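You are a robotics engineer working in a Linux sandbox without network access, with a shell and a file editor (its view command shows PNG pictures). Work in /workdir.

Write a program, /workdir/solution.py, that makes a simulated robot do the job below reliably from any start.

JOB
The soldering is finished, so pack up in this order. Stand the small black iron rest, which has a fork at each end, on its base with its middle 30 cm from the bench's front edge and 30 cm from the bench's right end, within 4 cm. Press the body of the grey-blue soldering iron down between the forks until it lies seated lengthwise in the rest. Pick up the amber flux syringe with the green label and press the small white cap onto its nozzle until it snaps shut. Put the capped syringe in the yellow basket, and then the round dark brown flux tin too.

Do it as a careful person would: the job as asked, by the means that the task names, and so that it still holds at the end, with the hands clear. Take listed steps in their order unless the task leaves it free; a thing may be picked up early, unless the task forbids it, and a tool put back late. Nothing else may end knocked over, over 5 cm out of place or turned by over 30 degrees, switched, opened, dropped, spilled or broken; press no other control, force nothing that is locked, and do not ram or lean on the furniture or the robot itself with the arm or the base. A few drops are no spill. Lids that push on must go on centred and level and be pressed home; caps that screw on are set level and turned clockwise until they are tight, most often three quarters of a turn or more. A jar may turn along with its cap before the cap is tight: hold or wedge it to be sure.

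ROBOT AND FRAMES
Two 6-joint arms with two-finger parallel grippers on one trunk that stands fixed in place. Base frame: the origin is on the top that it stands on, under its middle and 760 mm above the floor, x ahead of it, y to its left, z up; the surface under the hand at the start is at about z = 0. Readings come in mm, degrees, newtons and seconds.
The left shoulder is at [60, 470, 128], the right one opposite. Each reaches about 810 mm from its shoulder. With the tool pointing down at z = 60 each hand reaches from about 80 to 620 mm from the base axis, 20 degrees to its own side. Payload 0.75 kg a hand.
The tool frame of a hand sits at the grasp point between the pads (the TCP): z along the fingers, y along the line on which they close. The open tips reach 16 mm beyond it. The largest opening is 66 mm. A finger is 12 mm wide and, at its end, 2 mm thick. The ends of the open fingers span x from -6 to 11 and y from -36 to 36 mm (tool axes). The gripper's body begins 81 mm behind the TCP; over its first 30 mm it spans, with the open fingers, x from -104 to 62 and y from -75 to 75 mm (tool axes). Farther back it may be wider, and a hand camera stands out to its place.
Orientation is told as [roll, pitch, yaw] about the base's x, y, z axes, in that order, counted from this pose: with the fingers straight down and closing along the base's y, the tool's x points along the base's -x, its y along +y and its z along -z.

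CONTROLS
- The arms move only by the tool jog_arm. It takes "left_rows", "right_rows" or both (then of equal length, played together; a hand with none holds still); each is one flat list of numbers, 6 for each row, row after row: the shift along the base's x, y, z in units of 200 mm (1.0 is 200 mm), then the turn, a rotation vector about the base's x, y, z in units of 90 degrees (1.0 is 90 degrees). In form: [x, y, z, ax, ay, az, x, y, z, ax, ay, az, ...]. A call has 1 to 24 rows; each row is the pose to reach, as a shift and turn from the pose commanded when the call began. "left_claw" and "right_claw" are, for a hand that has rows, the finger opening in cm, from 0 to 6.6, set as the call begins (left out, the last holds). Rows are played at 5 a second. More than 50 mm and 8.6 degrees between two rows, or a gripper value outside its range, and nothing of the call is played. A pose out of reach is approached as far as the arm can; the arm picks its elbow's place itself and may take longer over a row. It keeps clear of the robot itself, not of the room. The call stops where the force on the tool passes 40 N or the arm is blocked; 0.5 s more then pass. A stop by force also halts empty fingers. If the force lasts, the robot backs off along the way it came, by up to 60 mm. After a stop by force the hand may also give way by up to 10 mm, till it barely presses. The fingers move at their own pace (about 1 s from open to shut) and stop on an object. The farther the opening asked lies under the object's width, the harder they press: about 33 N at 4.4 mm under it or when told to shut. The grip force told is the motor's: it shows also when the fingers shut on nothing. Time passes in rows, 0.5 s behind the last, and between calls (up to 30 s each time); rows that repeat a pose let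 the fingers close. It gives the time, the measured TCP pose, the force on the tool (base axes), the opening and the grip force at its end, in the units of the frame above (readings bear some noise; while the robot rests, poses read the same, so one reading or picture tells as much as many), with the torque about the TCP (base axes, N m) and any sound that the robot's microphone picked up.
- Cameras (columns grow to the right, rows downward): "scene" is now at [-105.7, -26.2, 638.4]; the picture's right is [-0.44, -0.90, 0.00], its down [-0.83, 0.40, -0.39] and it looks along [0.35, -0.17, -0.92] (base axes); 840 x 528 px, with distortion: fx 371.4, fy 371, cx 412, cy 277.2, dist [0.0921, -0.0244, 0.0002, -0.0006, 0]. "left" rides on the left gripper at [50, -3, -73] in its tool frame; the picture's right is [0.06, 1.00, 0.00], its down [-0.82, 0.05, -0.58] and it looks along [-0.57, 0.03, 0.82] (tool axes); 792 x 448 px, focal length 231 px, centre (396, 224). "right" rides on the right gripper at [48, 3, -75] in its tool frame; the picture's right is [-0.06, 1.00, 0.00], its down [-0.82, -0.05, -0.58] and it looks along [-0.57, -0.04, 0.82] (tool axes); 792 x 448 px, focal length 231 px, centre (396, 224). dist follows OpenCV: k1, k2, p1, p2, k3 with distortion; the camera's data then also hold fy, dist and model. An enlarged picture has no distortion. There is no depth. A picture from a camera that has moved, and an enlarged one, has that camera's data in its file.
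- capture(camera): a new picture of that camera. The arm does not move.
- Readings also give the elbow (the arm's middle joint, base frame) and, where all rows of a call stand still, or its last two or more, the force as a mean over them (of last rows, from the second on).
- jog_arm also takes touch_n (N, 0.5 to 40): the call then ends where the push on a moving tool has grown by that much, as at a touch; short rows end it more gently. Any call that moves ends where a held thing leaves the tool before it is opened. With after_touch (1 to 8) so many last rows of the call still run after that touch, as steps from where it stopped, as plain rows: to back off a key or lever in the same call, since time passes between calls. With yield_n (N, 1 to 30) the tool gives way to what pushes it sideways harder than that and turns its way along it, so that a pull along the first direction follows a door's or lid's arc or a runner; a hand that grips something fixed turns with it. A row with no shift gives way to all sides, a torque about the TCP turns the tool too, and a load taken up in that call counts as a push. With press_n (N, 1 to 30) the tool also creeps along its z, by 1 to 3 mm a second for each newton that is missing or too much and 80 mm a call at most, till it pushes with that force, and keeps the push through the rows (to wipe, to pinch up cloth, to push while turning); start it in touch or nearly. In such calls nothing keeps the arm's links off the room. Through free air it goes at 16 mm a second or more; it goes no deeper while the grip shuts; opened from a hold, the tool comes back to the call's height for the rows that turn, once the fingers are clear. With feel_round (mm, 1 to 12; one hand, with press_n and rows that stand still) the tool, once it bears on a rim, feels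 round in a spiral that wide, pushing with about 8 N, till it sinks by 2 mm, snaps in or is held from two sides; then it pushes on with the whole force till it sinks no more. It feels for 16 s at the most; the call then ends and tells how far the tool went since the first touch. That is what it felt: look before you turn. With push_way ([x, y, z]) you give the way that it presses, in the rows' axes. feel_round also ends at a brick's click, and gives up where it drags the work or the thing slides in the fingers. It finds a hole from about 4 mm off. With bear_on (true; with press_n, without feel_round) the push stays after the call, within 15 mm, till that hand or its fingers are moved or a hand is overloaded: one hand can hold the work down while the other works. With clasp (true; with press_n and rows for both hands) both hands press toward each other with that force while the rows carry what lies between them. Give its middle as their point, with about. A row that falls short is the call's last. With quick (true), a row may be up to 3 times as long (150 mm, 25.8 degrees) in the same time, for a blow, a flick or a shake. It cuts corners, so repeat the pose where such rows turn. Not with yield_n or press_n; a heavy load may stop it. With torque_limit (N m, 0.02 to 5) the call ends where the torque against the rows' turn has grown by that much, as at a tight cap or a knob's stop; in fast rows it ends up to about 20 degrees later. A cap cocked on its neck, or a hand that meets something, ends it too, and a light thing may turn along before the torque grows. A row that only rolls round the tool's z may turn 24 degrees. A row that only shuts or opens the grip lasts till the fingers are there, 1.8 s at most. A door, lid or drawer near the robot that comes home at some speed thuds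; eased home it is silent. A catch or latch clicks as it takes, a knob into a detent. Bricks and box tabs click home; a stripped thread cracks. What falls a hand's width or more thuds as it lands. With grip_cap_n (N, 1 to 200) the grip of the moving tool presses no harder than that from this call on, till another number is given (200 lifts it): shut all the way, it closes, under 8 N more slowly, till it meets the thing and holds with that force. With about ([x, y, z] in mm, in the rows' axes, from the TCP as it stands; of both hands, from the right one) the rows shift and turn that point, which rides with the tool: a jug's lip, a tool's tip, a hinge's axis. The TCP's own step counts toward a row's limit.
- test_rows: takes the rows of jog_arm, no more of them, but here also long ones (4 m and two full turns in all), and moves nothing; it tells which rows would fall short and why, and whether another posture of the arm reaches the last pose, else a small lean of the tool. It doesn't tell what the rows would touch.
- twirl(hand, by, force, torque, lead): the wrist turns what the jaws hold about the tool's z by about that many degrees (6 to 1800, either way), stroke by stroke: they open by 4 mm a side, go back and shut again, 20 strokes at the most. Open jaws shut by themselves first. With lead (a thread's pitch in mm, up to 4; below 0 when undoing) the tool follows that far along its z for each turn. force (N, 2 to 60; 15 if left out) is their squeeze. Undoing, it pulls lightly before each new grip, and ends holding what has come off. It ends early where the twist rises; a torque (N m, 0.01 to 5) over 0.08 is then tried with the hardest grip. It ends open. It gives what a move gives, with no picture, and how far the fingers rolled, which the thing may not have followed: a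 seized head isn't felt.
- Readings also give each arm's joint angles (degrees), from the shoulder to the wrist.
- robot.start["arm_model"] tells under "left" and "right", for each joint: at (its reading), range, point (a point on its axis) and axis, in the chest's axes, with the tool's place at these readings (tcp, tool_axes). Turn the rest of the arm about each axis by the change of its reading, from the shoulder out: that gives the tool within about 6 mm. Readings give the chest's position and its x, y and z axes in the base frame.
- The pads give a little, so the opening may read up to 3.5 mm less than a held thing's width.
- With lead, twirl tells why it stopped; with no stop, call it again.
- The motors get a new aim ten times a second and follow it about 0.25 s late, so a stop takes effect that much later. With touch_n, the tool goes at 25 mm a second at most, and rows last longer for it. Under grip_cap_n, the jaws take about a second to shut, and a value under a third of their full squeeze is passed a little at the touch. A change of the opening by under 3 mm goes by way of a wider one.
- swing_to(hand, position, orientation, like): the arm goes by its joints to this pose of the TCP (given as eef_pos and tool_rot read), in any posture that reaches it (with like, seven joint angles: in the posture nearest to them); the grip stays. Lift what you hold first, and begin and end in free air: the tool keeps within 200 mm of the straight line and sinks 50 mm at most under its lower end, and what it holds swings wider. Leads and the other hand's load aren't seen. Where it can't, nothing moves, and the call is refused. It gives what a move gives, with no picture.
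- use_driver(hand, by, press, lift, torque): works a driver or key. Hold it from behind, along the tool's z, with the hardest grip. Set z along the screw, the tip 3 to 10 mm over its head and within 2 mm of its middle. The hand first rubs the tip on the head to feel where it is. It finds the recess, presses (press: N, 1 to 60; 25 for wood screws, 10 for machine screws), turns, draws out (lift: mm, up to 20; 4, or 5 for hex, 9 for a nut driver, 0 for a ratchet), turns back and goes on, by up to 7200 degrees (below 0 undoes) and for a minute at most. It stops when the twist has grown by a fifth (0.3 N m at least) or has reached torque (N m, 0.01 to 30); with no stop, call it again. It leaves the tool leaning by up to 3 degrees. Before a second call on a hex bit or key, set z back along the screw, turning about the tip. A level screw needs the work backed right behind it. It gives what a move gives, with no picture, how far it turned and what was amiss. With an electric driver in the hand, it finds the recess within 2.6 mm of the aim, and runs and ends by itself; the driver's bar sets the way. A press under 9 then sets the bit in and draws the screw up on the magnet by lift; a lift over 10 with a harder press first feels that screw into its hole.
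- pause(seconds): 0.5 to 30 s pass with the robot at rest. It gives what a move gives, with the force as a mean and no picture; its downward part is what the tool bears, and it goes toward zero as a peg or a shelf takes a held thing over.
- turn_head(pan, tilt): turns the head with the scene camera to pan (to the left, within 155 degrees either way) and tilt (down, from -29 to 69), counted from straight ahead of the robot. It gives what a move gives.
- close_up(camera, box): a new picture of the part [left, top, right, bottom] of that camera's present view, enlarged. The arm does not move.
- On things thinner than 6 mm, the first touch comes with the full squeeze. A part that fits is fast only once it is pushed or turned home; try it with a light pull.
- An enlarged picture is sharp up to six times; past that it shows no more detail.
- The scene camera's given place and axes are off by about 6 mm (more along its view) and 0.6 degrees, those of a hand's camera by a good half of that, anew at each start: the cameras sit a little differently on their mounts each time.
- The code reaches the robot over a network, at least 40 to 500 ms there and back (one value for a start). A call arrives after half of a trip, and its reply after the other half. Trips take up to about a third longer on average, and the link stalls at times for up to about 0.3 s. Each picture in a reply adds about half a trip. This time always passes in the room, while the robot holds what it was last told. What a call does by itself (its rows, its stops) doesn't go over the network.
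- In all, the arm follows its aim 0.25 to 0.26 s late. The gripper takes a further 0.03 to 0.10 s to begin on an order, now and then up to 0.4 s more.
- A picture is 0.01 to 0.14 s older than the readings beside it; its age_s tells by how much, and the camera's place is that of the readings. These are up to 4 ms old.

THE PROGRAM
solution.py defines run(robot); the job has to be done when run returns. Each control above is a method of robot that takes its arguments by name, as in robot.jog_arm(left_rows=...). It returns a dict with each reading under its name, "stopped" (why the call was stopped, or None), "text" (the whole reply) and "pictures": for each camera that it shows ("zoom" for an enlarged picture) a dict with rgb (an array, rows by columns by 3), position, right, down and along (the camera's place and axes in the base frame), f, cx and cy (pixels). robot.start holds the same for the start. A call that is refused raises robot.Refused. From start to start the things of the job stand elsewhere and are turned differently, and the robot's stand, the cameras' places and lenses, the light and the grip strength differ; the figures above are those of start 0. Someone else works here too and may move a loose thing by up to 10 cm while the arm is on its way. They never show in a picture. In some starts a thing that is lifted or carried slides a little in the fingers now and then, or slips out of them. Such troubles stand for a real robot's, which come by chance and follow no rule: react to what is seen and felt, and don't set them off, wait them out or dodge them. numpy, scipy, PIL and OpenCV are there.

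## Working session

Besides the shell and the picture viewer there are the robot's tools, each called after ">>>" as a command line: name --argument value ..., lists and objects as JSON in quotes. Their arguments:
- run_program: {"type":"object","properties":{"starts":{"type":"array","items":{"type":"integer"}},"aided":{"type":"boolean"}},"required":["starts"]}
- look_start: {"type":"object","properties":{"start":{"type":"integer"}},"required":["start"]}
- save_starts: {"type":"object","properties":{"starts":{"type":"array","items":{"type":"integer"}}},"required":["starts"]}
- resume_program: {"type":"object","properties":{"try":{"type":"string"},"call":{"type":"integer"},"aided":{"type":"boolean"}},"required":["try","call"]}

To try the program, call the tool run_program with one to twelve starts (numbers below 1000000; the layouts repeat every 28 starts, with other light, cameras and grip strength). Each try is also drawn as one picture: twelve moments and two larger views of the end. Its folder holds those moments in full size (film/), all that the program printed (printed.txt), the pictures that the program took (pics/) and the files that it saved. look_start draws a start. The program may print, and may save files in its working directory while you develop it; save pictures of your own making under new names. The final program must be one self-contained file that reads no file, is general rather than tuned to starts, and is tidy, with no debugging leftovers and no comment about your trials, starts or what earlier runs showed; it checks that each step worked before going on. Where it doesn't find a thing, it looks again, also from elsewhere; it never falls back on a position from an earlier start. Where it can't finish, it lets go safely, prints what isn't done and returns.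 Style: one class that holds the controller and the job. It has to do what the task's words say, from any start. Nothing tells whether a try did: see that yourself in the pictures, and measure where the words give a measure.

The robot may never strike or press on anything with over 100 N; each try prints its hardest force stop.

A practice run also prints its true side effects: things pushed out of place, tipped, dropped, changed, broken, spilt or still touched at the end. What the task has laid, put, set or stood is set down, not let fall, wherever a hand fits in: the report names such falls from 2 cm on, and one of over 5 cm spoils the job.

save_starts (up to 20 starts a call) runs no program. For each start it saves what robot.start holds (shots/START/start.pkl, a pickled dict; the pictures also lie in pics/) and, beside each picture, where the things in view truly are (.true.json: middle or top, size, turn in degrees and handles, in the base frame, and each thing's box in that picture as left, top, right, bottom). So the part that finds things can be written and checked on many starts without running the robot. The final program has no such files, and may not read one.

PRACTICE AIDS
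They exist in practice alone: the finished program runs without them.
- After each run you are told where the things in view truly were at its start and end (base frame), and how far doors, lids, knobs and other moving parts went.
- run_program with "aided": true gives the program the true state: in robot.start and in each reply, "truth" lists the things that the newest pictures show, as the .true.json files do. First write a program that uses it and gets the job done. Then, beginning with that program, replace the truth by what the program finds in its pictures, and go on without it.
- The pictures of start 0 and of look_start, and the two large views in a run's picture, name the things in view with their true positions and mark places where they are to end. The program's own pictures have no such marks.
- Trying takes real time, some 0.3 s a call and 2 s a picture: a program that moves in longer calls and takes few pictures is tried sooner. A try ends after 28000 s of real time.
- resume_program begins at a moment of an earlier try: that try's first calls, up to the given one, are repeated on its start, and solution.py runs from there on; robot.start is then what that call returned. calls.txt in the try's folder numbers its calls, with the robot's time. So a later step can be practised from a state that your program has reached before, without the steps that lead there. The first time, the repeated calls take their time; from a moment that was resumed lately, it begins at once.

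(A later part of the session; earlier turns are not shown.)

```bash
cd /workdir && cat src/p4*.py
```

```text
    # ------------------------------------------------------------------ planning

    def obstacles(self, *skip):
        """Points on all but the things and hands to skip."""
        items = self.scenery(*skip)
        for hand in (hand for hand in SIDE if hand not in skip):
            items += zip(self.links(hand, self.solve(hand, self.pose(hand))), (self.shapes['forearm'], self.shapes['wrist']))
        return np.vstack([self.apply(self.places['basket'], self.pile), *(self.apply(pose, self.skin(parts)) for pose, parts in items)])

    def hand_shape(self, opening, loads):
        held = [{**part, 'held': True} for name, pose in loads.items() for part in self.moved(pose, self.shapes[name])]
        return [*self.fingers(opening), *self.shapes['wrist'], *held]

    def lowest(self, pose, parts):
        return min(self.apply(pose, part['points'])[:, 2].min() for part in parts)

    def clearance(self, hand, pose, parts, obstacles):
        """The room that a forearm and its hand have at a pose; a fence keeps them before the mast and off the arms' bases."""
        if any(norm(self.step_to(pose, barred)) < 12 for barred in self.barred):
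            return 0
        elbow = self.links(hand, self.solve(hand, pose))[0]
        return min(self.lowest(pose, self.shapes['wrist']), self.gap(pose, parts, obstacles),
                   self.gap(pose, [part for part in parts if 'held' not in part], self.fence),
                   *(self.gap(elbow, self.shapes['forearm'], points) for points in (obstacles, self.fence)))

    def easiest(self, options, least=0.1):
        """The choice that leaves joints and hands the most room, early ones preferred; None if none has the least share.

        Each option is a choice and its stations; a station is what clearance() takes.
        """
        best = None
        for choice, stations in options:
            ease = 1
            for hand, pose, *_ in stations:
                if ease > least:
                    ease = min(ease, self.joint_room(hand, pose))
            for station in stations:
                if ease > least:
                    ease = min(ease, self.clearance(*station) / SAFE_GAP)
            if ease > least:
                best, least = choice, ease + 0.1
            if least >= 1:
                break
        return best

    def nearest_first(self, options):
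        """Options in the order of how high their first two stations are, and how far joints and loads have to move."""
        poses = {hand: self.pose(hand) for hand in SIDE}
        joints = {hand: self.solve(hand, poses[hand]) for hand in SIDE}

        def effort(hand, pose, *_):
            carried = len(self.loads[hand]) * norm(pose[:3, 3] - poses[hand][:3, 3])
            return norm(self.solve(hand, pose) - joints[hand]) + pose[2, 3] + 0.5 * carried

        return sorted(options, key=lambda option: sum(effort(*station) for station in option[1][:2]))

    @staticmethod
    def eased(count):
        """Shares of a way that takes 'count' steps at full pace, with a gentle start and end."""
        paces = np.convolve(np.ones(int(count) + 1), (1, 1, 1, 0.3))
        return np.cumsum(paces) / paces.sum()

    def arc(self, hand, start, end):
        """Poses close together on the way from one set of joint angles to another."""
        poses = [self.links(hand, joints)[1] for joints in np.linspace(start, end, 11)]
        steps = np.array([self.step_to(*pair) for pair in zip(poses, poses[1:])])
        count = 10 * max(norm(steps[:, :3], axis=1).max() / 28, norm(steps[:, 3:], axis=1).max() / 6.5)
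        return [self.links(hand, start + share * (end - start))[1] for share in self.eased(count)]

    def detours(self, hand, start, end):
        """Ways between two poses, as sets of joint angles: lifted, drawn inward or through chance points; short and low first."""
        low, high = np.array([JOINT_LOW + 3, JOINT_HIGH - 3]) + self.arm_error[hand][:6]

        def way(lift, pull):
            corners = []
            for pose in (start, end):
                inward = (SHOULDER[hand] - pose[:3, 3])[:2]
                rise = max(0, min(start[2, 3], end[2, 3]) + lift - pose[2, 3])
                corners.append(self.solve(hand, self.frame((*inward * pull / norm(inward), rise)) @ pose).clip(low, high))
            return np.array([self.solve(hand, start), *corners, self.solve(hand, end)])

        def bent(joints):
            joints = np.insert(joints, 2, self.random.uniform(joints[1:3].min(0), joints[1:3].max(0)), axis=0)
            for corner, size in zip(joints[1:4], self.random.uniform((0, 0.7, 0), 1)):
                pose = self.stepped(self.links(hand, corner)[1], size * self.random.normal(0, (35, 35, 15, 10, 10, 15)))
                corner[:] = self.solve(hand, pose).clip(low, high)
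            return joints

        def effort(joints):
            joints = np.linspace(joints[:-1], joints[1:], 4, axis=1).reshape(-1, 6)
            tips = np.array([self.links(hand, angles)[1][:3, 3] for angles in joints])
            return norm(np.diff(np.hstack([tips, joints]), axis=0), axis=1).sum() + 3 * tips[:, 2].max()

        ways = [way(lift, pull) for lift, pull in product(range(0, 251, 25), (0, 50, 100, 160))]
        yield from ways[:12:4]
        for count in (10, 20, 40):
            yield from sorted(ways + [bent(joints) for joints in ways[4:32] * count], key=effort)

    def route(self, hand, end, parts):
        """The first clear way to a pose, as legs of poses; it may come close to things only near its ends."""
        start, obstacles = self.pose(hand), self.obstacles(hand)

        def room(pose):
            return min(self.clearance(hand, pose, parts, obstacles), self.lowest(pose, parts))

        def spare(pose):
            return room(pose) - min(1.3 * SAFE_GAP, *(gap - 2 + 0.15 * norm(pose[:3, 3] - point) for point, gap in ends))

        ends, best, best_spare = [(pose[:3, 3], room(pose)) for pose in (start, end)], None, -SAFE_GAP
        for way in self.detours(hand, start, end):
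            legs = [self.arc(hand, *pair) for pair in zip(way, way[1:]) if not np.allclose(*pair, atol=0.05)]
            least = 0
            for pose in (pose for leg in legs for pose in leg):
                if least > best_spare:
                    least = min(least, spare(pose))
            if least > best_spare:
                best, best_spare = legs, least + 3
            if best_spare >= 0:
                break
        if best is None:
            self.barred.append(end)
        self.require(best is not None, f'the {hand} hand has no clear way')
        return best

    # ------------------------------------------------------------------ moving

    def drive(self, hand, aims, **options):
        """Command sets of joint angles that lie close together, and wait for the arm."""
        last = self.joints(hand) + self.lead[hand]
        for first in range(0, len(aims), 21):
            start, *ends = (self.links(hand, joints)[1] @ self.frame(-TCP_TO_TIPS) for joints in (last, *aims[first:first + 21]))
            rows = np.array([self.step_to(start, end) for end in (*ends, ends[-1], ends[-1])]) / (200, 200, 200, 90, 90, 90)
            stopped = self.call('jog_arm', **{f'{hand}_rows': rows.ravel().tolist()}, **options)['stopped']
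            self.lead[hand] = np.zeros(6)
            self.require(not stopped, f'the {hand} arm was stopped: {stopped}')
            self.require(not self.slipped(hand), f'the load of the {hand} hand has slipped')
            last = aims[first:first + 21][-1]
        self.lead[hand] = last - self.joints(hand)

    @staticmethod
    def dead_band(joints):
        """The least and the greatest lead of each joint's command at which friction holds the joint still."""
        shoulder, forearm = np.radians(np.cumsum(joints[1:3]))
        reach = (UPPER_ARM @ (np.cos(shoulder), 0, np.sin(shoulder)) + FOREARM * np.sin(forearm)) / 1000
        sag = np.array([0, 1.25 - 4.3 * reach, 0.1 - 1.4 * reach, 0, 0, 0])
        friction = np.array([0.1, 0.25 + 1.9 * reach, 0.42, 0.22, 0.26, 0.05])
        return sag - friction, sag + friction

    def follow(self, hand, poses):
        """Move through poses that lie close together, leading each joint by its sag and friction."""
        path = np.array([self.motors(hand, pose) for pose in (self.pose(hand), *poses)])
        path += self.joints(hand) - path[0]
        leads = [np.clip(self.lead[hand], *self.dead_band(path[0]))]
        for before, joints in zip(path, path[1:]):
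            leads.append(np.clip(leads[-1] + 12 * (joints - before), *self.dead_band(joints)))
        self.lead[hand] = leads[0]
        self.drive(hand, path[1:] + leads[1:])
        self.lead[hand] = np.where(np.ptp(path, axis=0) > 0.5, leads[-1], self.lead[hand])

    def slide(self, hand, end, stride=10):
        """Move straight to a pose."""
        start = self.pose(hand)
        step = self.step_to(start, end)
        count = max(norm(step[:3]) / stride, norm(step[3:]) / 4)
        self.follow(hand, [self.stepped(start, share * step) for share in self.eased(count)])

    def settle(self, hand, pose, tolerance=1.0):
        """Move straight to a pose, and make up for what the soft joints leave undone."""
        for _ in range(4):
            error = self.step_to(self.pose(hand), pose)
            if norm(error[:3] / tolerance) < 1 and norm(error[3:]) < 2:
                return
            self.slide(hand, pose)
            arrived = norm(self.step_to(self.pose(hand), pose)[:3]) < 13
            if not arrived:
                self.barred.append(pose)
            self.require(arrived, f'the {hand} hand is held up')

    def press(self, hand, force):
        """Press straight down on what the hand or its load touches, with about this many newtons, and ease off."""
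        joints = self.joints(hand)
        heights = np.array([self.links(hand, joints + turn)[1][2, 3] for turn in np.eye(7, 6) * 0.1])
        levers = (heights[-1] - heights[:-1]) / np.radians(0.1) / 1000
        start = joints + self.lead[hand]
        self.drive(hand, np.linspace(start, start + force * levers / STIFFNESS, 6)[1:])
        joints = self.joints(hand)
        self.drive(hand, joints + np.linspace(self.lead[hand], np.mean(self.dead_band(joints), axis=0), 4)[1:])

    def feel(self, hand, force, **options):
        """Let the hand creep forward till it presses with this force."""
        self.call('jog_arm', **{f'{hand}_rows': [0] * 36}, press_n=force, **options)
        self.lead[hand] = np.zeros(6)

    def travel(self, hand, pose):
        """Move by a clear way to a pose, which is where the hand returns to after any trouble close by."""
        self.retreat.pop(hand, None)
        for leg in self.route(hand, pose, self.hand_shape(self.opening(hand), self.loads[hand])):
            self.follow(hand, leg)
        self.retreat[hand] = pose

    def back_off(self, hand, pose):
        self.retreat.pop(hand, None)
        self.slide(hand, pose)

    def set_claw(self, hand, opening):
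        self.drive(hand, [self.joints(hand) + self.lead[hand]], **{f'{hand}_claw': min(opening, 66) / 10})

    def park(self, hand):
        """Take a hand out of the way of the other and of the head camera; a load stays low over the bare bench."""
        pose = self.pointing_down(SHOULDER[hand] + (170, 110 * SIDE[hand], 50), 180 + 33 * SIDE[hand])
        if self.loads[hand]:
            parts, obstacles = self.hand_shape(self.opening(hand), self.loads[hand]), self.obstacles(hand)
            spots = sorted(self.spots(25, self.pose(hand)), key=lambda spot: -min(norm(spot - SHOULDER[hand] * (1, -1, 0)), 830))
            height = CARRY - self.lowest(self.pointing_down((0, 0, 0), 0), parts)
            poses = (self.pointing_down(spot + (0, 0, height), 120 * SIDE[hand] + turn) for spot in spots for turn in TURNS[:13])
            pose = self.easiest((pose, [(hand, pose, parts, obstacles)]) for pose in poses)
            self.require(pose is not None, f'there is no room for the {hand} hand to wait')
        if norm(self.step_to(self.pose(hand), pose)) > SAFE_GAP:
            self.travel(hand, pose)

    @staticmethod
    def require(condition, trouble):
        if not condition:
            raise RuntimeError(trouble)
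```

```bash
cd /workdir && cat src/p5*.py
```

```text
    # ------------------------------------------------------------------ picking up and setting down

    def grips(self, name, pitches=(0, 7, -7, 15, -15), leans=(0,), shifts=(0,), lifts=(0,)):
        """Hand poses in a thing's own frame that take it off the bench; they pitch about the line on which they close."""
        xs, z, yaws = GRIPS[name]
        return [self.pointing_down((x + shift, 0, z + lift), yaw, pitch) @ self.frame(turn=(lean, 0, 0))
                for lean, lift, pitch, shift, x, yaw in product(leans, lifts, pitches, shifts, xs, yaws)]

    def spare_grips(self, name):
        """Grips that are just good enough to move a thing out of a tight place."""
        leans = (0,) if name in ROUND else (0, 12, -12, 18, -18, 24, -24)
        return self.grips(name, (0, 15, -15, 30, -30), leans, (0, *SPARE_SHIFTS.get(name, ())), (0, 4))

    def over_grip(self, name, grip, height=0):
        """The hand's pose that high over a grip on a thing, such that the open fingers stay off the bench."""
        pose, bench = self.places[name] @ grip, min(3, self.lowest(self.places[name], self.shapes[name]))
        return self.raised(pose, height + max(0, bench + 1.2 - self.lowest(pose, self.fingers(OPENING[name]))))

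    def stations(self, hand, name, loads, *skip):
        """A function that gives the stations of a hand that comes down to a pose to take or leave a thing."""
        obstacles, parts = self.obstacles(hand, name, *skip), self.hand_shape(OPENING[name], loads)
        return lambda pose: [(hand, self.raised(pose, height), parts, obstacles) for height in (0, HOVER)]

    def choose_grip(self, hand, name, grips, least=0.1, skip=()):
        stations = self.stations(hand, name, {}, *skip, *(each for each in SIDE if not self.loads[each]))
        return self.easiest(((grip, stations(self.over_grip(name, grip))) for grip in grips), least)

    def measure_propped(self, name, view):
        """The pose of a thing that may lie on another or on its side, by this view and the one in which it was found."""
        pose, sighting = self.places[name], self.sightings[name]
        ray = (sighting['pose'] - pose)[:3, 3]
        rolls = (0, 30, -30, 60, -60, 90) if name in SPARE_SHIFTS else (0, 15, -15)
        guesses = [self.frame(ray * height / ray[2]) @ pose @ self.frame(turn=(0, pitch, 0)) @ self.frame(turn=(roll, 0, 0))
                   for height, pitch, roll in product((2, 10, 18, 26), (0, 10, -10), rolls)]
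        for spread in ((3, 3, 3, 8, 4, 4), (2, 2, 2, 4, 2, 2)):
            fits = [self.fit(self.shapes[name], guess, [sighting, view], spread, self.scenery(*self.places)) for guess in guesses]
            guesses = [pose for pose, _ in sorted(fits, key=lambda found: -found[1])[:5]]
        return guesses[0]

    def remeasure(self, name, view):
        """Measure a thing from close by, and make sure that it is still there; whichever side is up counts as its top."""
        spread = (3, 3, 1 if view['placed'] and name != 'rest' else 3, 0.3, 0.3, 0 if name in ROUND else 2)
        pose, quality = self.fit(self.shapes[name], self.places[name], [view], spread, self.scenery(name))
        if quality < NEAR_FIT[name] + 0.1 and name in self.sightings and name in WIDTH:
            propped, better = self.fit(self.shapes[name], self.measure_propped(name, view), [view], np.ones(6), self.scenery(name))
            pose, quality = self.best([(pose, quality), (propped, better - 0.05)])
        self.require(quality > NEAR_FIT[name], f'the {name} is not where it was')
        roll = self.frame(turn=(90 * round(np.degrees(np.arctan2(pose[2, 1], pose[2, 2])) / 90), 0, 0))
        self.places[name], self.shapes[name] = pose @ inv(roll), self.moved(roll, self.shapes[name])

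    def measure_load(self, name, view):
        """Measure how a thing lies in the hand that took the view, more widely if it has slid; say if that worked."""
        hand = view['camera']
        pose, parts, screens = self.pose(hand), self.moved(self.loads[hand][name], self.shapes[name]), self.scenery(name)
        spread = np.array((2, 1.5, 1, 0, 0, 0) if name == 'cap' else (3, 1.5, 2, 2, 4, 2))
        seen, quality = self.fit(parts, pose, [view], spread, screens)
        if quality < 0.6:
            guesses = [pose @ self.frame((x, 0, z), (0, turn, 0)) for x, z, turn in product((0, -7, 7), (0, 4), (0, -15, 15))]
            slid, better = self.best(self.fit(parts, guess, [view], spread, screens) for guess in guesses)
            seen, quality = self.best([(seen, quality), (slid, better - 0.1)])
        if quality > 0.35:
            self.loads[hand][name] = inv(pose) @ seen @ self.loads[hand][name]
        return quality > 0.35

    def check_load(self, name, view):
        self.require(self.measure_load(name, view), f'the {name} is not in the hand as it was')

    def grasp(self, hand, width):
        """Shut the fingers; unless they meet something of about this width, open them again."""
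        opening = self.opening(hand)
        self.set_claw(hand, 0)
        self.gripped[hand] = width
        holding = abs(self.opening(hand) - width) < 5.5
        if not holding:
            self.set_claw(hand, opening)
        self.require(holding, f'the {hand} hand missed its grip')

    def pick(self, hand, name, grip):
        for other in SIDE:
            if other != hand and not self.loads[other]:
                self.park(other)
        self.set_claw(hand, OPENING[name])
        self.travel(hand, self.over_grip(name, grip, HOVER))
        self.remeasure(name, self.look(hand))
        self.settle(hand, self.over_grip(name, grip, CARRY), 2.5)
        self.remeasure(name, self.look(hand))
        self.settle(hand, self.over_grip(name, grip), (2, 2, 0.9))
        self.grasp(hand, WIDTH[name])
        self.loads[hand][name] = inv(self.pose(hand)) @ self.places.pop(name)
        self.sightings.pop(name, None)
        self.dropped.discard(name)
        self.slide(hand, self.raised(self.pose(hand), CARRY))
        self.check_load(name, self.look(hand))

    def aim(self, hand, name, goal, height=0):
        """The pose at which a hand holds its load that high over a goal."""
        return self.raised(goal, height) @ inv(self.loads[hand][name])

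    def set_down(self, hand, name, goal):
        """Carry a load to a pose on the bench and let it touch there; by feel, if it is not seen how it lies in the hand."""
        self.travel(hand, self.aim(hand, name, goal, CARRY))
        if self.measure_load(name, self.look(hand)):
            self.settle(hand, self.aim(hand, name, goal, 8), 3)
            self.slide(hand, self.aim(hand, name, goal, -1), 4)
            self.press(hand, 2)
        else:
            self.feel(hand, 2, push_way=[0, 0, -1])

    def let_go(self, hand, name):
        """Open the hand, lift it off its load and see that the load stays."""
        self.places[name] = self.held(hand, name)
        self.loads[hand].clear()
        self.set_claw(hand, OPENING[name])
        self.back_off(hand, self.raised(self.pose(hand), HOVER))
        self.remeasure(name, self.look(hand))

    def lay_aside(self, hand, taker='right', grips=()):
        """Lay what a hand holds on a free spot near by, where the taker can use one of the grips, if any are given."""
        for name in list(self.loads[hand]):
            own, takers = self.stations(hand, name, self.loads[hand]), self.stations(taker, name, {}, hand)
            heading = self.heading(self.pointing_down((0, 0, 0), self.heading(self.pose(hand))) @ self.loads[hand][name])
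            goals = (self.frame(spot + (0, 0, LOOKS[name][0]), (0, 0, heading + turn))
                     for spot in self.spots(50, self.pose(hand)) for turn in TURNS[:13])
            goal = self.easiest((goal, own(self.aim(hand, name, goal)) + further)
                                for goal in goals for further in [takers(goal @ grip) for grip in grips] or [[]])
            self.require(goal is not None, f'there is no room to lay the {name} down')
            self.set_down(hand, name, goal)
            self.let_go(hand, name)
            self.park(hand)

    def take(self, hand, name, grips):
        self.make_handy(hand, name, grips)
        grip = self.choose_grip(hand, name, grips)
        self.require(grip is not None, f'there is no way to take the {name}')
        self.pick(hand, name, grip)

    def make_handy(self, taker, name, grips):
        """Find a thing; if the taker has too little room for the grips, move it, at worst brushing the job's other things."""
        self.seek(name)
        if self.choose_grip(taker, name, grips, 0.4) is not None:
            return
        for skip, hand in product(((), WIDTH), (hand for hand in SIDE if not self.loads[hand])):
            spare = self.choose_grip(hand, name, self.spare_grips(name), 0.2, skip)
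            if spare is not None:
                self.pick(hand, name, spare)
                self.lay_aside(hand, taker, [grip for grip in grips if np.isclose(grip[2, 2], grips[0][2, 2])])
                return

    def hand_over(self, name, grips, width):
        """Pass a thing from the right hand to the left, which takes it across that width with one of the grips."""
        giver, laden = self.hand_shape(OPENING[name], {}), self.hand_shape(OPENING[name], self.loads['right'])
        taker, obstacles, pairs = self.hand_shape(width + PLAY, {}), self.obstacles(*SIDE), []
        for grip in grips:
            other = self.loads['right'][name] @ grip
            if self.gap(other, taker, self.skin(giver)) > SAFE_GAP / 2:
                between = np.eye(4)
                between[:3, :3] = Rotation.align_vectors([(0, 0, 1), other[:3, 2]], [(1, 0, 1), (-1, 0, 1)])[0].as_matrix()
                pairs.append((grip, inv(between), inv(between) @ other))

        def options():
            for height, spot, yaw in product((40, 70, 100, 150), self.spots(40, self.frame((150, 0, 0)))[:150:2], range(0, 181, 20)):
                middle = self.pointing_down(spot + (0, 0, height), yaw)
                for grip, right, left in ((grip, middle @ right, middle @ left) for grip, right, left in pairs):
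                    yield (grip, right), [('left', left, taker, obstacles), ('right', right, laden, obstacles),
                                          ('left', self.backed(left), taker, obstacles), ('right', self.backed(right), giver, obstacles)]

        plan = self.easiest(self.nearest_first(options()))
        self.require(plan, f'there is no room to hand the {name} over')
        grip, pose = plan
        self.set_claw('left', width + PLAY)
        self.travel('right', pose)
        self.travel('left', self.backed(self.held('right', name) @ grip))
        self.check_load(name, self.look('right'))
        self.look('left')
        self.settle('left', self.held('right', name) @ grip, 1.5)
        self.grasp('left', width)
        self.loads['left'][name] = inv(self.pose('left')) @ self.held('right', name)
        self.loads['right'].clear()
        self.set_claw('right', OPENING[name])
        self.back_off('right', self.backed(self.pose('right')))
        self.park('right')
```

```bash
cd /workdir && cat src/p6*.py src/p7*.py
```

```text
    # ------------------------------------------------------------------ the rest and the iron

    def survey(self):
        """Calibrate the cameras and find the bench and the things on it."""
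        self.calibrate_head()
        self.corner = self.find_corner()
        for name in LOOKS:
            self.find(name)
        self.require('basket' in self.places, 'the basket cannot be found')
        bare = self.map_bare()
        self.survey_basket()
        self.calibrate('right')
        self.bare = bare

    def survey_basket(self):
        """Map what lies on the basket, first from the head and then also from the left hand; give both views."""
        top = self.apply(self.places['basket'], (0, 0, PILE_HEIGHT))
        views = [self.close_up(self.look_round(*SEARCH_VIEWS[0]), top, 150)]
        self.yellow = self.map_basket(views)
        self.calibrate('left')
        self.travel('left', self.pointing_down(top + (-20, 110, 70), 105, 20))
        views.append(self.look('left'))
        self.map_basket(views)
        self.park('left')
        return views

    def calibrate(self, hand):
        for yaw in (0, 40, -40):
            if not self.arm_error[hand].any():
                self.travel(hand, self.pointing_down(SHOULDER[hand] + (40, 230 * SIDE[hand], 20), yaw - 90 * SIDE[hand]))
                self.calibrate_hand(self.capture(hand))
        self.require(self.arm_error[hand].any(), f'the {hand} camera cannot be calibrated')

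    def rest_placed(self):
        return 'rest' in self.places and norm(self.places['rest'][:3, 3] - self.apply(self.corner, REST_GOAL)) < 30

    def seated(self):
        if 'rest' not in self.places or 'iron' not in self.places:
            return False
        iron = inv(self.places['rest']) @ self.places['iron']
        return (abs(self.step_to(self.frame(IRON_SEAT), iron)) < (15, 3.5, 4, 10, 4, 4)).all()

    def place_rest(self):
        """Stand the rest at its place, turned so that the iron in it will keep away from the other things."""
        if self.seated():
            self.take('right', 'iron', self.grips('iron'))
            self.lay_aside('right')
        self.take('right', 'rest', self.grips('rest'))
        others, stations = self.obstacles('rest', 'iron', *SIDE), self.stations('right', 'rest', {})
        both = self.shapes['rest'] + self.moved(self.frame(IRON_SEAT), self.shapes['iron'])
        goals = [self.frame(self.apply(self.corner, np.add(REST_GOAL, (*shift, 0))), (0, 0, self.heading(self.held('right', 'rest')) + turn))
                 for shift in sorted(product((0, -15, 15), repeat=2), key=norm) for turn in TURNS]
        goals.sort(key=lambda goal: -self.gap(goal, both, others))
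        goal = self.easiest((goal, stations(self.aim('right', 'rest', goal))) for goal in goals)
        self.require(goal is not None, 'there is no room for the rest at its place')
        self.set_down('right', 'rest', goal)
        self.let_go('right', 'rest')
        self.require(self.rest_placed(), 'the rest has missed its place')

    def seat_iron(self):
        """Line the iron up over the forks and press it down between them."""
        seat = self.places['rest'] @ self.frame(IRON_SEAT)
        self.take('right', 'iron', [grip for grip in self.grips('iron') if self.joint_room('right', seat @ grip) > 0.4])

        def over_seat(height):
            return self.aim('right', 'iron', self.places['rest'] @ self.frame(IRON_SEAT), height)

        self.travel('right', over_seat(30))
        for height in (18, 13):
            view = self.look('right')
            self.check_load('iron', view)
            self.remeasure('rest', view)
            self.settle('right', over_seat(height))
        self.slide('right', over_seat(-1), 4)
        self.press('right', 14)
        self.require(self.pose('right')[2, 3] < over_seat(4)[2, 3], 'the iron has not gone down between the forks')
        self.let_go('right', 'iron')
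        self.require(self.seated(), 'the iron is not seated')

    # ------------------------------------------------------------------ the cap

    def syringe_grips(self):
        """The left hand takes the syringe near its nozzle and aslant, so that its flange can be set down first."""
        return [self.pointing_down((22, 0, -4.5), 0, 30)]

    def stand_syringe(self):
        """Stand the held syringe where the right hand can come from above; give that hand's yaw for it."""
        holder, capper = self.hand_shape(WIDTH['syringe'], self.loads['left']), self.hand_shape(OPENING['cap'], {})
        round_holder, round_capper = self.obstacles('left'), self.obstacles(*SIDE)

        def options():
            for spot, yaw in product(self.spots(25, self.pose('left')), TURNS):
                goal = self.frame(spot + (0, 0, 43), (0, 0, yaw)) @ self.frame(turn=(0, -90, 0))
                holding = self.aim('left', 'syringe', goal)
                facing = self.heading(holding @ self.frame(turn=(0, -90, 0)))
                above = self.pointing_down(self.apply(goal, CAP_SEAT), facing)
                yield (goal, facing), [('left', holding, holder, round_holder), ('left', self.raised(holding, CARRY), holder, round_holder),
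                                       ('right', above, capper, round_capper)]

        plan = self.easiest(self.nearest_first(options()))
        self.require(plan, 'there is no room to stand the syringe')
        self.set_down('left', 'syringe', plan[0])
        return plan[1]

    def nozzle_views(self, hands):
        """Enlarged views of the nozzle, each camera placed so that it agrees with the held syringe."""
        syringe, views = self.held('left', 'syringe'), []
        for hand in hands:
            view = self.close_up(self.look(hand), self.apply(syringe, CAP_SEAT), 32)
            seen, quality = self.fit(self.shapes['syringe'], syringe, [view], (2, 2, 2, 0, 0, 0), self.scenery('syringe'))
            self.require(quality > 0.4, f'the {hand} camera does not see the nozzle')
            views.append({**view, 'pose': syringe @ inv(seen) @ view['pose']})
        return views

    def cap_syringe(self):
        self.make_handy('left', 'syringe', self.syringe_grips())
        self.take('right', 'cap', self.grips('cap', [0]))
        self.park('right')
        self.take('left', 'syringe', self.syringe_grips())
        yaw = self.stand_syringe()

        def over_nozzle(height):
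            seat = self.apply(self.held('left', 'syringe'), CAP_SEAT)
            return self.pointing_down(seat + (0, 0, height), yaw) @ self.frame(-self.loads['right']['cap'][:3, 3])

        self.travel('right', over_nozzle(30))
        self.look('right')
        self.cap_sound = None
        for _ in range(4):
            self.settle('right', over_nozzle(9), 2)
            cap, quality = self.fit(self.shapes['cap'], self.held('right', 'cap'), self.nozzle_views(SIDE), (2, 2, 2, 0, 0, 0), self.scenery('cap'))
            self.require(quality > 0.4, 'the cap is not seen over the nozzle')
            self.loads['right']['cap'] = inv(self.pose('right')) @ cap
            self.settle('right', over_nozzle(4), 1.2)
            self.slide('right', over_nozzle(-0.5), 3)
            self.feel('right', 14, feel_round=4)
            self.capped = self.cap_sound == 'snap'
            if self.capped:
                break
        self.require(self.capped, 'the cap has not snapped on')
        self.loads['right'].clear()
        self.shapes['syringe'][5:] = self.moved(self.frame(CAP_SEAT, (0, 90, 0)), self.shapes['cap'])
        self.set_claw('right', OPENING['cap'])
        self.back_off('right', self.raised(self.pose('right'), HOVER))
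        self.park('right')

    # ------------------------------------------------------------------ the basket

    def relief(self, way, points, margin):
        """How high balls round the points reach along a way's z axis, on a grid of 2 mm about that axis."""
        points, relief = self.apply(inv(way), points), np.full((300, 300), -np.inf)
        points = points[norm(points, axis=1) < 290]
        np.maximum.at(relief, tuple(np.round(points[:, :2] / 2 + 150).astype(int).T), points[:, 2])
        reach = margin // 2
        ball = margin ** 2 - 4 * np.square(np.mgrid[-reach:reach + 1, -reach:reach + 1]).sum(0)
        return grey_dilation(relief, footprint=ball >= 0, structure=np.sqrt(ball.clip(0)))

    def deepest(self, name, turns, slants):
        """The turn, the slant and the end pose of the straight way on which the left hand gets its load lowest into the basket."""
        basket, load = self.places['basket'], self.loads['left'][name]
        walls = np.vstack([self.skin(self.shapes['hollow']), self.skin(self.shapes['basket'])])
        walls = walls[(walls[:, 2] < 85) | (self.outside(self.shapes['hollow'][0], walls) > 0.1)]
        walls = self.apply(basket, np.vstack([walls, *(self.apply(pose, self.skin(self.shapes[thing])) for thing, pose in self.stowed.items())]))
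        skin = self.skin(self.hand_shape(self.opening('left') + RELEASE, self.loads['left']))
        best = (RIM_HEIGHT, None)
        for slant in slants:
            way = basket @ self.frame(turn=(slant, 0, 0))
            relief = np.maximum(self.relief(way, walls, WALL_GAP), self.relief(way, self.apply(basket, self.pile), PILE_GAP))
            cells = np.argwhere(relief > -np.inf)
            ends = np.column_stack([2 * (cells - 150), grey_dilation(relief, 9)[tuple(cells.T)]])
            ends = self.apply(self.frame(turn=(slant, 0, 0)), ends)
            cells = cells[(self.outside(self.shapes['hollow'][0], ends) < 0) & (ends[:, 2] < RIM_HEIGHT)]
            for turn in turns if len(cells) else ():
                points = self.apply(inv(way) @ self.frame(basket[:3, 3]) @ turn, skin[self.apply(turn, skin)[:, 2] < PILE_HEIGHT])
                covered = (cells @ (300, 1))[:, None] + np.round(points[:, :2] / 2).astype(int) @ (300, 1)
                spots = self.apply(way, np.column_stack([2 * (cells - 150), (relief.take(covered) - points[:, 2]).max(1)]))
                costs = abs(self.apply(inv(basket), spots + (turn @ load)[:3, 3])) @ (0.12, 0.4, 1)
                pose = self.frame(spots[costs.argmin()]) @ turn
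                if costs.min() < best[0] and self.joint_room('left', self.entrance(pose, slant)) > 0.6:
                    best = (costs.min(), (turn, slant, pose))
        self.require(best[1], f'there is no room for the {name} in the basket')
        return best[1]

    def entrance(self, pose, slant, share=1.0):
        """The pose that lies this share of a slanting way out of the basket."""
        direction = (self.places['basket'] @ self.frame(turn=(slant, 0, 0)))[:3, 2]
        return self.frame(direction * share * PILE_HEIGHT / direction[2]) @ pose

    def stow(self, name):
        """Lower the left hand's load into the basket, keeping off what lies there, and let go."""
        turns = [self.pointing_down((0, 0, 0), yaw, pitch) @ self.frame(turn=(roll, 0, 0))
                 for yaw, pitch, roll in product(range(0, 360, 15), range(-20, 21, 10), (0, -12, 12))]
        middle = self.frame(self.apply(self.places['basket'], (0, 0, RIM_HEIGHT / 2)))
        turn, slant, pose = self.deepest(name, [turn for turn in turns if self.joint_room('left', middle @ turn) > 1], (0, -15, 15, -30, 30))
        self.travel('left', self.entrance(pose, slant))
        view = self.look('left')
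        self.check_load(name, view)
        self.remeasure('basket', view)
        pose = self.deepest(name, [turn], [slant])[2]
        for share in (0.85, 0.35, 0):
            self.settle('left', self.entrance(pose, slant, share), 2.5)
        self.stowed[name] = inv(self.places['basket']) @ self.held('left', name)
        self.loads['left'].clear()
        self.set_claw('left', self.opening('left') + RELEASE)
        self.back_off('left', self.entrance(pose, slant))
        self.set_claw('left', 66)

    def check_stowed(self, name):
        """See that more of the basket's inside is covered than before, and measure how the syringe has come to lie."""
        self.park('left')
        basket, left_at, yellow, views = self.places['basket'], self.stowed[name], self.yellow, self.survey_basket()
        if name == 'syringe':
            flange = basket @ self.frame((*self.apply(left_at, (-43, 0, 0))[:2], 14), (0, 0, self.heading(left_at)))
            guesses = [flange @ self.frame(turn=(0, 0, turn)) @ self.frame(turn=(0, -rise, 0)) @ self.frame((43, 0, 0))
                       for turn, rise in product(range(-60, 61, 15), (8, 22, 36, 50))]
            pose, _ = self.best(self.fit(self.shapes[name], guess, views, (4, 4, 3, 0, 5, 5), ()) for guess in guesses)
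            self.stowed[name] = inv(basket) @ pose
        self.require(self.yellow < yellow - 150, f'the {name} is not seen in the basket')

    def stow_syringe(self):
        if not self.loads['left']:
            self.take('left', 'syringe', self.syringe_grips())
        self.stow('syringe')
        self.check_stowed('syringe')

    def stow_tin(self):
        """Stow the tin pinched like a coin; fingers that span its diameter do not fit into the basket."""
        if not self.loads['left']:
            self.take('right', 'tin', self.grips('tin'))
            self.hand_over('tin', [self.frame(turn=(0, 0, self.heading(inv(self.loads['right']['tin'])) + yaw))
                                   @ self.frame((13, 0, 0), (0, -90, 0)) @ self.frame(turn=(0, 0, roll))
                                   for yaw in (0, 180) for roll in (90, -90)], TIN_THICKNESS)
        self.stow('tin')
        self.check_stowed('tin')

    # ------------------------------------------------------------------ the job as a whole

    def shed(self, hand):
        """Free the fingers of a load that has slipped, and note if it has fallen into the basket."""
        name, grip = self.loads[hand].popitem()
        pose = inv(self.places['basket']) @ self.pose(hand) @ grip
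        if self.outside(self.shapes['hollow'][0], np.r_[pose[:2, 3], RIM_HEIGHT]) < 0:
            self.stowed[name] = pose
        self.dropped.add(name)
        self.set_claw(hand, self.gripped[hand] + RELEASE)
        self.retreat.setdefault(hand, self.raised(self.pose(hand), HOVER))

    def withdraw(self):
        """Back off, lay down the loads but for a pinched tin, and take the hands out of the way."""
        for hand in SIDE:
            if self.slipped(hand):
                self.shed(hand)
            if hand in self.retreat:
                self.back_off(hand, self.retreat[hand])
        for hand in sorted(SIDE, key=lambda hand: len(self.loads[hand])):
            if 'tin' not in self.loads[hand] or self.opening(hand) > 2 * TIN_THICKNESS:
                self.lay_aside(hand)
            self.park(hand)

    def look_again(self):
        """Find anew whatever is not held, the topmost first; a thing that turns up on the bench is no longer stowed."""
        self.withdraw()
        basket = self.places['basket']
        if self.find('basket') and abs(self.heading(inv(basket) @ self.places['basket'])) > 90:
            self.places['basket'] = self.places['basket'] @ self.frame(turn=(0, 0, 180))
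        if self.cap_sound != 'snap':
            self.capped = False
            del self.shapes['syringe'][5:]
        known = set().union(*self.loads.values(), ['cap'] if self.capped else [])
        expected = {name: self.places.pop(name, None) for name in ('iron', 'rest', 'syringe', 'tin', 'cap') if name not in known}
        if expected['iron'] is None and expected['rest'] is not None:
            expected['iron'] = expected['rest'] @ self.frame(IRON_SEAT)
        for name in sorted(expected, key=lambda name: name not in self.dropped):
            if (expected[name] is not None and self.confirm(name, expected[name])) or self.find(name):
                self.stowed.pop(name, None)

    def give_up(self):
        """Lay down whatever is still held, and take the hands away."""
        try:
            self.withdraw()
            for hand, name in [(hand, name) for hand in SIDE for name in self.loads[hand]]:
                self.feel(hand, 2, push_way=[0, 0, -1])
                self.let_go(hand, name)
        except Exception as trouble:
            print(f'Trouble while letting go: {trouble}')

    def run(self):
        """Do the steps in order; after any trouble, and at the end, look again and take up what is not done."""
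        steps = (('placing the rest', self.place_rest, lambda: self.rest_placed() and 'rest' not in self.dropped),
                 ('seating the iron', self.seat_iron, lambda: self.seated() and 'iron' not in self.dropped),
                 ('capping the syringe', self.cap_syringe, lambda: self.capped),
                 ('stowing the syringe', self.stow_syringe, lambda: 'syringe' in self.stowed),
                 ('stowing the tin', self.stow_tin, lambda: 'tin' in self.stowed))
        for _ in range(ROUNDS):
            try:
                if self.bare is None:
                    self.survey()
                else:
                    self.look_again()
                if all(done() for _, _, done in steps):
                    return
                for _, step, done in steps:
                    if not done():
                        step()
            except Exception as trouble:
                print(f'Looking again, because {trouble}')
        if self.bare is not None:
            self.give_up()
        print('Not done:', ', '.join(words for words, _, done in steps if not done()) or 'the last check')


def run(robot):
    PackUp(robot).run()
```

```bash
cd /workdir && cat src/p2.py
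```

```text
    # ------------------------------------------------------------------ pictures

    def make_view(self, camera, picture):
        """A picture with its lens and with its camera's pose, as told and as corrected."""
        told = self.frame(picture['position'])
        told[:3, :3] = Rotation.from_matrix(np.column_stack([picture[k] for k in ('right', 'down', 'along')])).as_matrix()
        return self.corrected({'camera': camera, 'rgb': np.asarray(picture['rgb'], np.float32), 'told': told,
                               'focal': np.array([picture['f'], picture.get('fy', picture['f'])]),
                               'centre': np.array([picture['cx'], picture['cy']]) - 0.5, 'dist': picture.get('dist')})

    def corrected(self, view):
        """Bring the pose of a camera's newest view up to date with the calibration."""
        camera = view['camera']
        view['pose'] = view['told'] @ self.mount[camera]
        if camera in SIDE:
            view['pose'] = self.correction(camera, self.arm_error[camera]) @ view['pose']
        return view

    def capture(self, camera):
        return self.make_view(camera, self.call('capture', camera=camera)['pictures'][camera])

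    def close_up(self, view, point, radius):
        """An enlarged picture of the ball round a point, by the camera that has just taken the view."""
        middle = self.project(view, point)
        half = max(radius * view['focal'][0] / self.apply(inv(view['pose']), point)[2], view['rgb'].shape[0] / 12)
        size = view['rgb'].shape[1::-1]
        middle = np.clip(middle, 0, size)
        box = np.clip([middle - half, middle + half], 0, size).round().astype(int).ravel().tolist()
        return self.make_view(view['camera'], self.call('close_up', camera=view['camera'], box=box)['pictures']['zoom'])

    def look_round(self, pan, tilt):
        if norm(np.subtract(self.state['head pan, tilt'], (pan, tilt))) > 1:
            self.call('turn_head', pan=pan, tilt=tilt)
        return self.capture('scene')

    def project(self, view, points):
        local = self.apply(inv(view['pose']), points)
        flat = local[..., :2] / np.maximum(local[..., 2:], 1)
        if view['dist'] is not None:
            k1, k2, p1, p2, k3 = view['dist']
            square = np.minimum((flat ** 2).sum(-1, keepdims=True), 3)
            flat = (flat * (1 + square * (k1 + square * (k2 + square * k3)) + 2 * (flat @ (p2, p1))[..., None])
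                    + square * (p2, p1))
        return flat * view['focal'] + view['centre']

    @staticmethod
    def within(view, pixels):
        return ((pixels > 2) & (pixels < np.subtract(view['rgb'].shape[1::-1], 3))).all(-1)

    @staticmethod
    def sample(image, pixels):
        return cv2.remap(image, pixels.astype(np.float32), None, cv2.INTER_LINEAR, borderMode=cv2.BORDER_REPLICATE)

    @staticmethod
    def blur(image, sigma):
        return cv2.GaussianBlur(np.asarray(image, np.float32), (0, 0), sigma)

    @staticmethod
    def tones(rgb):
        """Brightness, warmth and greenness, on a logarithmic scale."""
        red, green, blue = np.moveaxis(np.log(rgb + 10), -1, 0)
        return np.stack([(red + green + blue) / 3, red - blue, green - (red + blue) / 2], -1)

    def from_above(self, view, cells, screens=()):
        """The view's colours at a grid of points, and which of them it shows beside the screening things."""
        pixels = self.project(view, cells)
        free = np.ones(view['rgb'].shape[:2], np.uint8)
        for pose, parts in screens:
            for part in parts:
                points = self.apply(pose, part['points'])
                if self.apply(inv(view['pose']), points)[:, 2].min() > 1:
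                    cv2.fillConvexPoly(free, cv2.convexHull(self.project(view, points).astype(np.int32)), 0)
        free = cv2.erode(free, np.ones((9, 9)))
        return self.sample(view['rgb'], pixels), self.within(view, pixels) & (self.sample(free, pixels) > 0)

    @staticmethod
    def window(point, radius):
        """The slices of the map that lie round a point."""
        middle = np.round(point[:2] - MAP_CORNER).astype(int)
        return tuple(slice(np.clip(m - radius, 0, size - 1), max(m + radius, 1)) for m, size in zip(middle, MAP_SIZE))

    # ------------------------------------------------------------------ calibration on the wood grain

    def usual_tones(self, rgb, mask):
        return np.median(self.tones(self.blur(rgb, 1.2))[mask], axis=0) if mask.any() else 0

    def grain_of(self, view, cells, likely):
        """The wood's pattern at a grid of points on the bench, and where it is seen; 'likely' marks mostly wood."""
        rgb, shown = self.from_above(view, cells, self.scenery())
        tones = self.tones(self.blur(rgb, 1.2)) - self.usual_tones(rgb, likely & shown)
        usual, tolerance = COLOURS['wood']
        wood = shown & (abs(tones - usual) < tolerance).all(-1)
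        wood = cv2.erode(cv2.medianBlur(wood.astype(np.uint8), 5), np.ones((5, 5)))

        def smooth(image, sigma):
            return self.blur(image * wood, sigma) / (self.blur(wood, sigma) + 1e-4)

        pattern = tones[..., 0] - smooth(tones[..., 0], 6)
        return (wood * pattern / np.sqrt(smooth(pattern ** 2, 8) + 2e-5)).astype(np.float32), wood > 0

    @staticmethod
    def match_grain(cells, pattern, reference, shared, reach, stride):
        """Patches of one pattern: their places, their places in the other, and how sure each axis is."""
        half, found = 17, []
        cover = cv2.blur(shared.astype(np.float32), (2 * half + 1, 2 * half + 1))
        edge = half + reach
        for i, j in product(*(range(edge, size - edge, stride) for size in shared.shape)):
            if cover[i, j] < 0.7:
                continue
            scores = cv2.matchTemplate(reference[i - edge:i + edge + 1, j - edge:j + edge + 1],
                                       pattern[i - half:i + half + 1, j - half:j + half + 1], cv2.TM_CCORR_NORMED)
            _, best, _, (b, a) = cv2.minMaxLoc(scores)
            if best > 0.5 and 0 < a < 2 * reach and 0 < b < 2 * reach:
                before, after = scores[(a - 1, a), (b, b - 1)], scores[(a + 1, a), (b, b + 1)]
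                sharpness = 2 * best - before - after + 1e-6
                shift = np.subtract((a, b), reach) + (after - before) / (2 * sharpness)
                found.append([cells[i, j], cells[i, j] + (*shift, 0), (*np.sqrt(sharpness * 10), 0)])
        return np.reshape(found, (-1, 3, 3)).transpose(1, 0, 2)

    @staticmethod
    def on_bench(pose, rays):
        """Where rays, given in the frame of a camera with this pose, meet the bench."""
        rays = rays @ pose[:3, :3].T
        return pose[:3, 3] - rays * pose[2, 3] / rays[:, 2:]

    def calibrate_head(self):
        """Find the head camera's mount that makes its views of the bench agree, and map the grain."""
        views = [self.look_round(*head) for head in SURVEY_VIEWS]
        beside_mast = (abs(self.cells[..., 0] - 30) < 70) & (abs(abs(self.cells[..., 1]) - 200) < 120)
        mount = np.zeros(6)

        def disagreement(guess):
            poses = [view['told'] @ self.frame(guess[:3], guess[3:]) for view in views]
            gaps = [((self.on_bench(pose, rays) - self.on_bench(poses[-1], others)) * weights).ravel()
                    for pose, (rays, others, weights) in zip(poses, pairs)]
            return np.concatenate([*gaps, guess / (25, 25, 40, 3, 3, 3)])

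        for reach, scales in ((36, (8, 2, 0.5)), (5, (0.2,)), (0, ())):
            for view in views:
                view['pose'] = view['told'] @ self.frame(mount[:3], mount[3:])
            patterns, woods = zip(*(self.grain_of(view, self.cells, beside_mast) for view in views))
            pairs = []
            for view, pattern, wood in zip(views[:-1] if reach else (), patterns, woods):
                here, there, weights = self.match_grain(self.cells, pattern, patterns[-1], wood & woods[-1], reach, 18)
                pairs.append((self.apply(inv(view['pose']), here), self.apply(inv(views[-1]['pose']), there), weights))
            for scale in scales:
                mount = least_squares(disagreement, mount, loss='cauchy', f_scale=scale).x
        self.mount['scene'] = self.frame(mount[:3], mount[3:])
        self.wood = np.any(woods, axis=0)
        self.grain = (np.sum(patterns, axis=0) / np.maximum(np.sum(woods, axis=0), 1)).astype(np.float32)

    def register(self, view):
        """Correct an arm's model by the grain in its hand's view, as a Kalman filter; note in the view if that worked."""
        hand = view['camera']
        known, mounted = self.arm_error[hand], view['told'] @ self.mount[hand]
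        prior = np.linalg.cholesky(inv(self.arm_covariance[hand] + np.diag(0.08 * ARM_DOUBT) ** 2)).T
        window = self.window(view['pose'][:3, 3], 330)
        cells = self.cells[window]

        def gaps(error):
            return (self.on_bench(self.correction(hand, error) @ mounted, rays) - there) * weights

        def misfit(error, scale):
            off = gaps(error)
            off /= 0.3 * np.hypot(1, norm(off, axis=1, keepdims=True) / scale)
            return np.r_[off.ravel(), prior @ (error - known)]

        for reach, scales in ((14, (6, 2)) if known.any() else (40, (20, 6, 2)), (6, (1,)), (4, (0.5,))):
            pattern, wood = self.grain_of(self.corrected(view), cells, self.wood[window])
            here, there, weights = self.match_grain(cells, pattern, self.grain[window], wood & self.wood[window], reach, 13)
            rays = self.apply(inv(view['pose']), here)
            for scale in scales:
                solution = least_squares(misfit, self.arm_error[hand], args=(scale,))
                self.arm_error[hand] = solution.x
        view['placed'] = sum(norm(gaps(solution.x), axis=1) < 0.5) >= max(25, 0.6 * len(rays))
        if view['placed']:
            self.arm_covariance[hand] = inv(solution.jac.T @ solution.jac)
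        else:
            self.arm_error[hand] = known
        self.corrected(view)

    def look(self, hand):
        view = self.capture(hand)
        self.register(view)
        return view

    def calibrate_hand(self, view):
        """Find a hand camera's mount from the fingers in its view, then the arm's errors."""
        hand = view['camera']
        told = self.reading(hand)
        fingers = self.fingers(self.opening(hand))
        seen, quality = told, 0
        for spread in ((5, 5, 7, 0, 0, 0), (2, 2, 2, 0.2, 0.2, 0.2)):
            seen, quality = self.fit(fingers[:2], seen, [{**view, 'pose': view['told']}], spread, [(seen, fingers[2:])])
        if quality > 0.6:
            self.mount[hand] = inv(view['told']) @ told @ inv(seen) @ view['told']
            self.register(view)

    # ------------------------------------------------------------------ fitting outlines

    def hidden(self, eye, points, pose, part, margin):
        """Which points have a convex part, grown by margin, between them and the eye."""
        planes, local = part['planes'], inv(pose)
        start = self.apply(local, eye) @ planes[:, :3].T + planes[:, 3] - margin
        end = self.apply(local, points) @ planes[:, :3].T + planes[:, 3] - margin
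        crossing = start / np.where(start == end, 1e-9, start - end)
        enters = np.where(end <= start, crossing, 0).max(1).clip(0)
        return enters < np.where(end > start, crossing, 1).min(1).clip(None, 1)

    def outline(self, parts, pose, view, screens):
        """Points on the visible outlines of the parts, and the outlines' normals in the picture."""
        points, normals = [], []
        spacing = norm(np.ptp(np.vstack([part['points'] for part in parts]), axis=0)) ** 0.5 / 7
        for part in parts:
            corners = self.apply(pose, part['points'])
            ring = corners[cv2.convexHull(self.project(view, corners).astype(np.float32), returnPoints=False).ravel()]
            ring = np.vstack([ring, ring[0]])
            run = np.r_[0, np.cumsum(norm(np.diff(ring, axis=0), axis=1))]
            marks = np.arange(spacing / 2, run[-1], spacing)
            points.append(np.column_stack([np.interp(marks, run, column) for column in ring.T]))
            along = np.diff(self.project(view, ring), axis=0)[np.searchsorted(run, marks) - 1]
            normals.append(along[:, ::-1] * (1, -1) / (norm(along, axis=1, keepdims=True) + 1e-9))
        points, normals = np.vstack(points), np.vstack(normals)
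        visible = self.within(view, self.project(view, points))
        for place, screen, margin in [(pose, parts, -0.2), *((*screen, 0.7) for screen in screens)]:
            for part in screen:
                visible &= ~self.hidden(view['pose'][:3, 3], points, place, part, margin)
        return points[visible], normals[visible]

    def edge_profiles(self, points, normals, pose, view, reach, tolerance):
        """For each outline point: how edge-like the view is along its normal, and how a change of pose moves it."""
        scale = view['focal'][0] / np.median(self.apply(inv(view['pose']), points)[:, 2])
        step = max(0.5, 0.12 * scale)
        count = int(min(reach * scale / step, 300)) + 6
        pixels = self.project(view, points)
        lines = pixels[:, None] + normals[:, None] * step * np.arange(-count, count + 1)[:, None]
        sideways = normals[:, None, ::-1] * (2 * step, -2 * step)
        image = self.blur(view['rgb'], 1.2 * step)
        tones = self.tones(np.mean([self.sample(image, lines + k * sideways) for k in (-1, 0, 1)], axis=0))
        change = np.pad(norm((tones[:, 4:] - tones[:, :-4]) * (1, 1.25, 2.5), axis=2), ((0, 0), (2, 2)))
        peaks = (change >= cv2.dilate(change, np.ones((1, 5)))) * change ** 3 / (change ** 3 + 0.09 ** 3)
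        width = max(tolerance * scale / step, 1.8)
        profiles = np.max([np.roll(peaks, k, axis=1) * np.exp(-0.5 * (k / width) ** 2)
                           for k in range(-int(2.5 * width), int(2.5 * width) + 1)], axis=0)
        profiles[:, (0, -1)] = 0
        local = self.apply(inv(pose), points)
        slopes = [((self.project(view, self.apply(pose @ self.frame(d[:3], d[3:]), local)) - pixels) * normals).sum(1)
                  for d in np.eye(6) * 0.1]
        return profiles.astype(np.float32), np.array(slopes) / (0.1 * step)

    def fit(self, parts, pose, views, spread, screens):
        """The pose near a guess at which the parts' outlines lie on edges, and the share of them that does.

        The spread tells how far the guess may be off, as shifts and turns along the guess's own axes.
        """
        guess, spread, total, quality = pose, np.array(spread, float), np.zeros(6), 0.0
        for share, tolerance in ((1, 1.0), (0.4, 0.6), (0.15, 0.4)):
            reach = 3 + 3 * share * spread.max()
            outlines = [self.outline(parts, pose, view, screens) for view in views]
            evidence = [self.edge_profiles(points, normals, pose, view, reach, tolerance)
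                        for view, (points, normals) in zip(views, outlines) if len(points)]
            count = sum(len(profiles) for profiles, _ in evidence)
            if count < 12:
                return guess, 0.0
            mean, scatter = np.zeros(6), np.diag(spread * share)
            for _ in range(7):
                tries = mean + self.random.normal(size=(1200, len(scatter))) @ scatter
                scores = sum(self.sample(profiles, np.dstack(np.broadcast_arrays(
                    tries @ slopes + profiles.shape[1] // 2, np.arange(len(profiles))))).sum(1)
                    for profiles, slopes in evidence) / count
                best = np.argsort(0.004 * (((total + tries) / (spread + 1e-9)) ** 2).sum(1) - scores)[:40]
                mean, quality = tries[best[:5]].mean(0), scores[best[0]]
                scatter = (tries[best] - mean) / np.sqrt(len(best))
            total += mean
            pose = guess @ self.frame(total[:3], total[3:])
        return pose, float(quality)

    @staticmethod
    def best(fits):
        return max(fits, key=lambda found: found[1])
```

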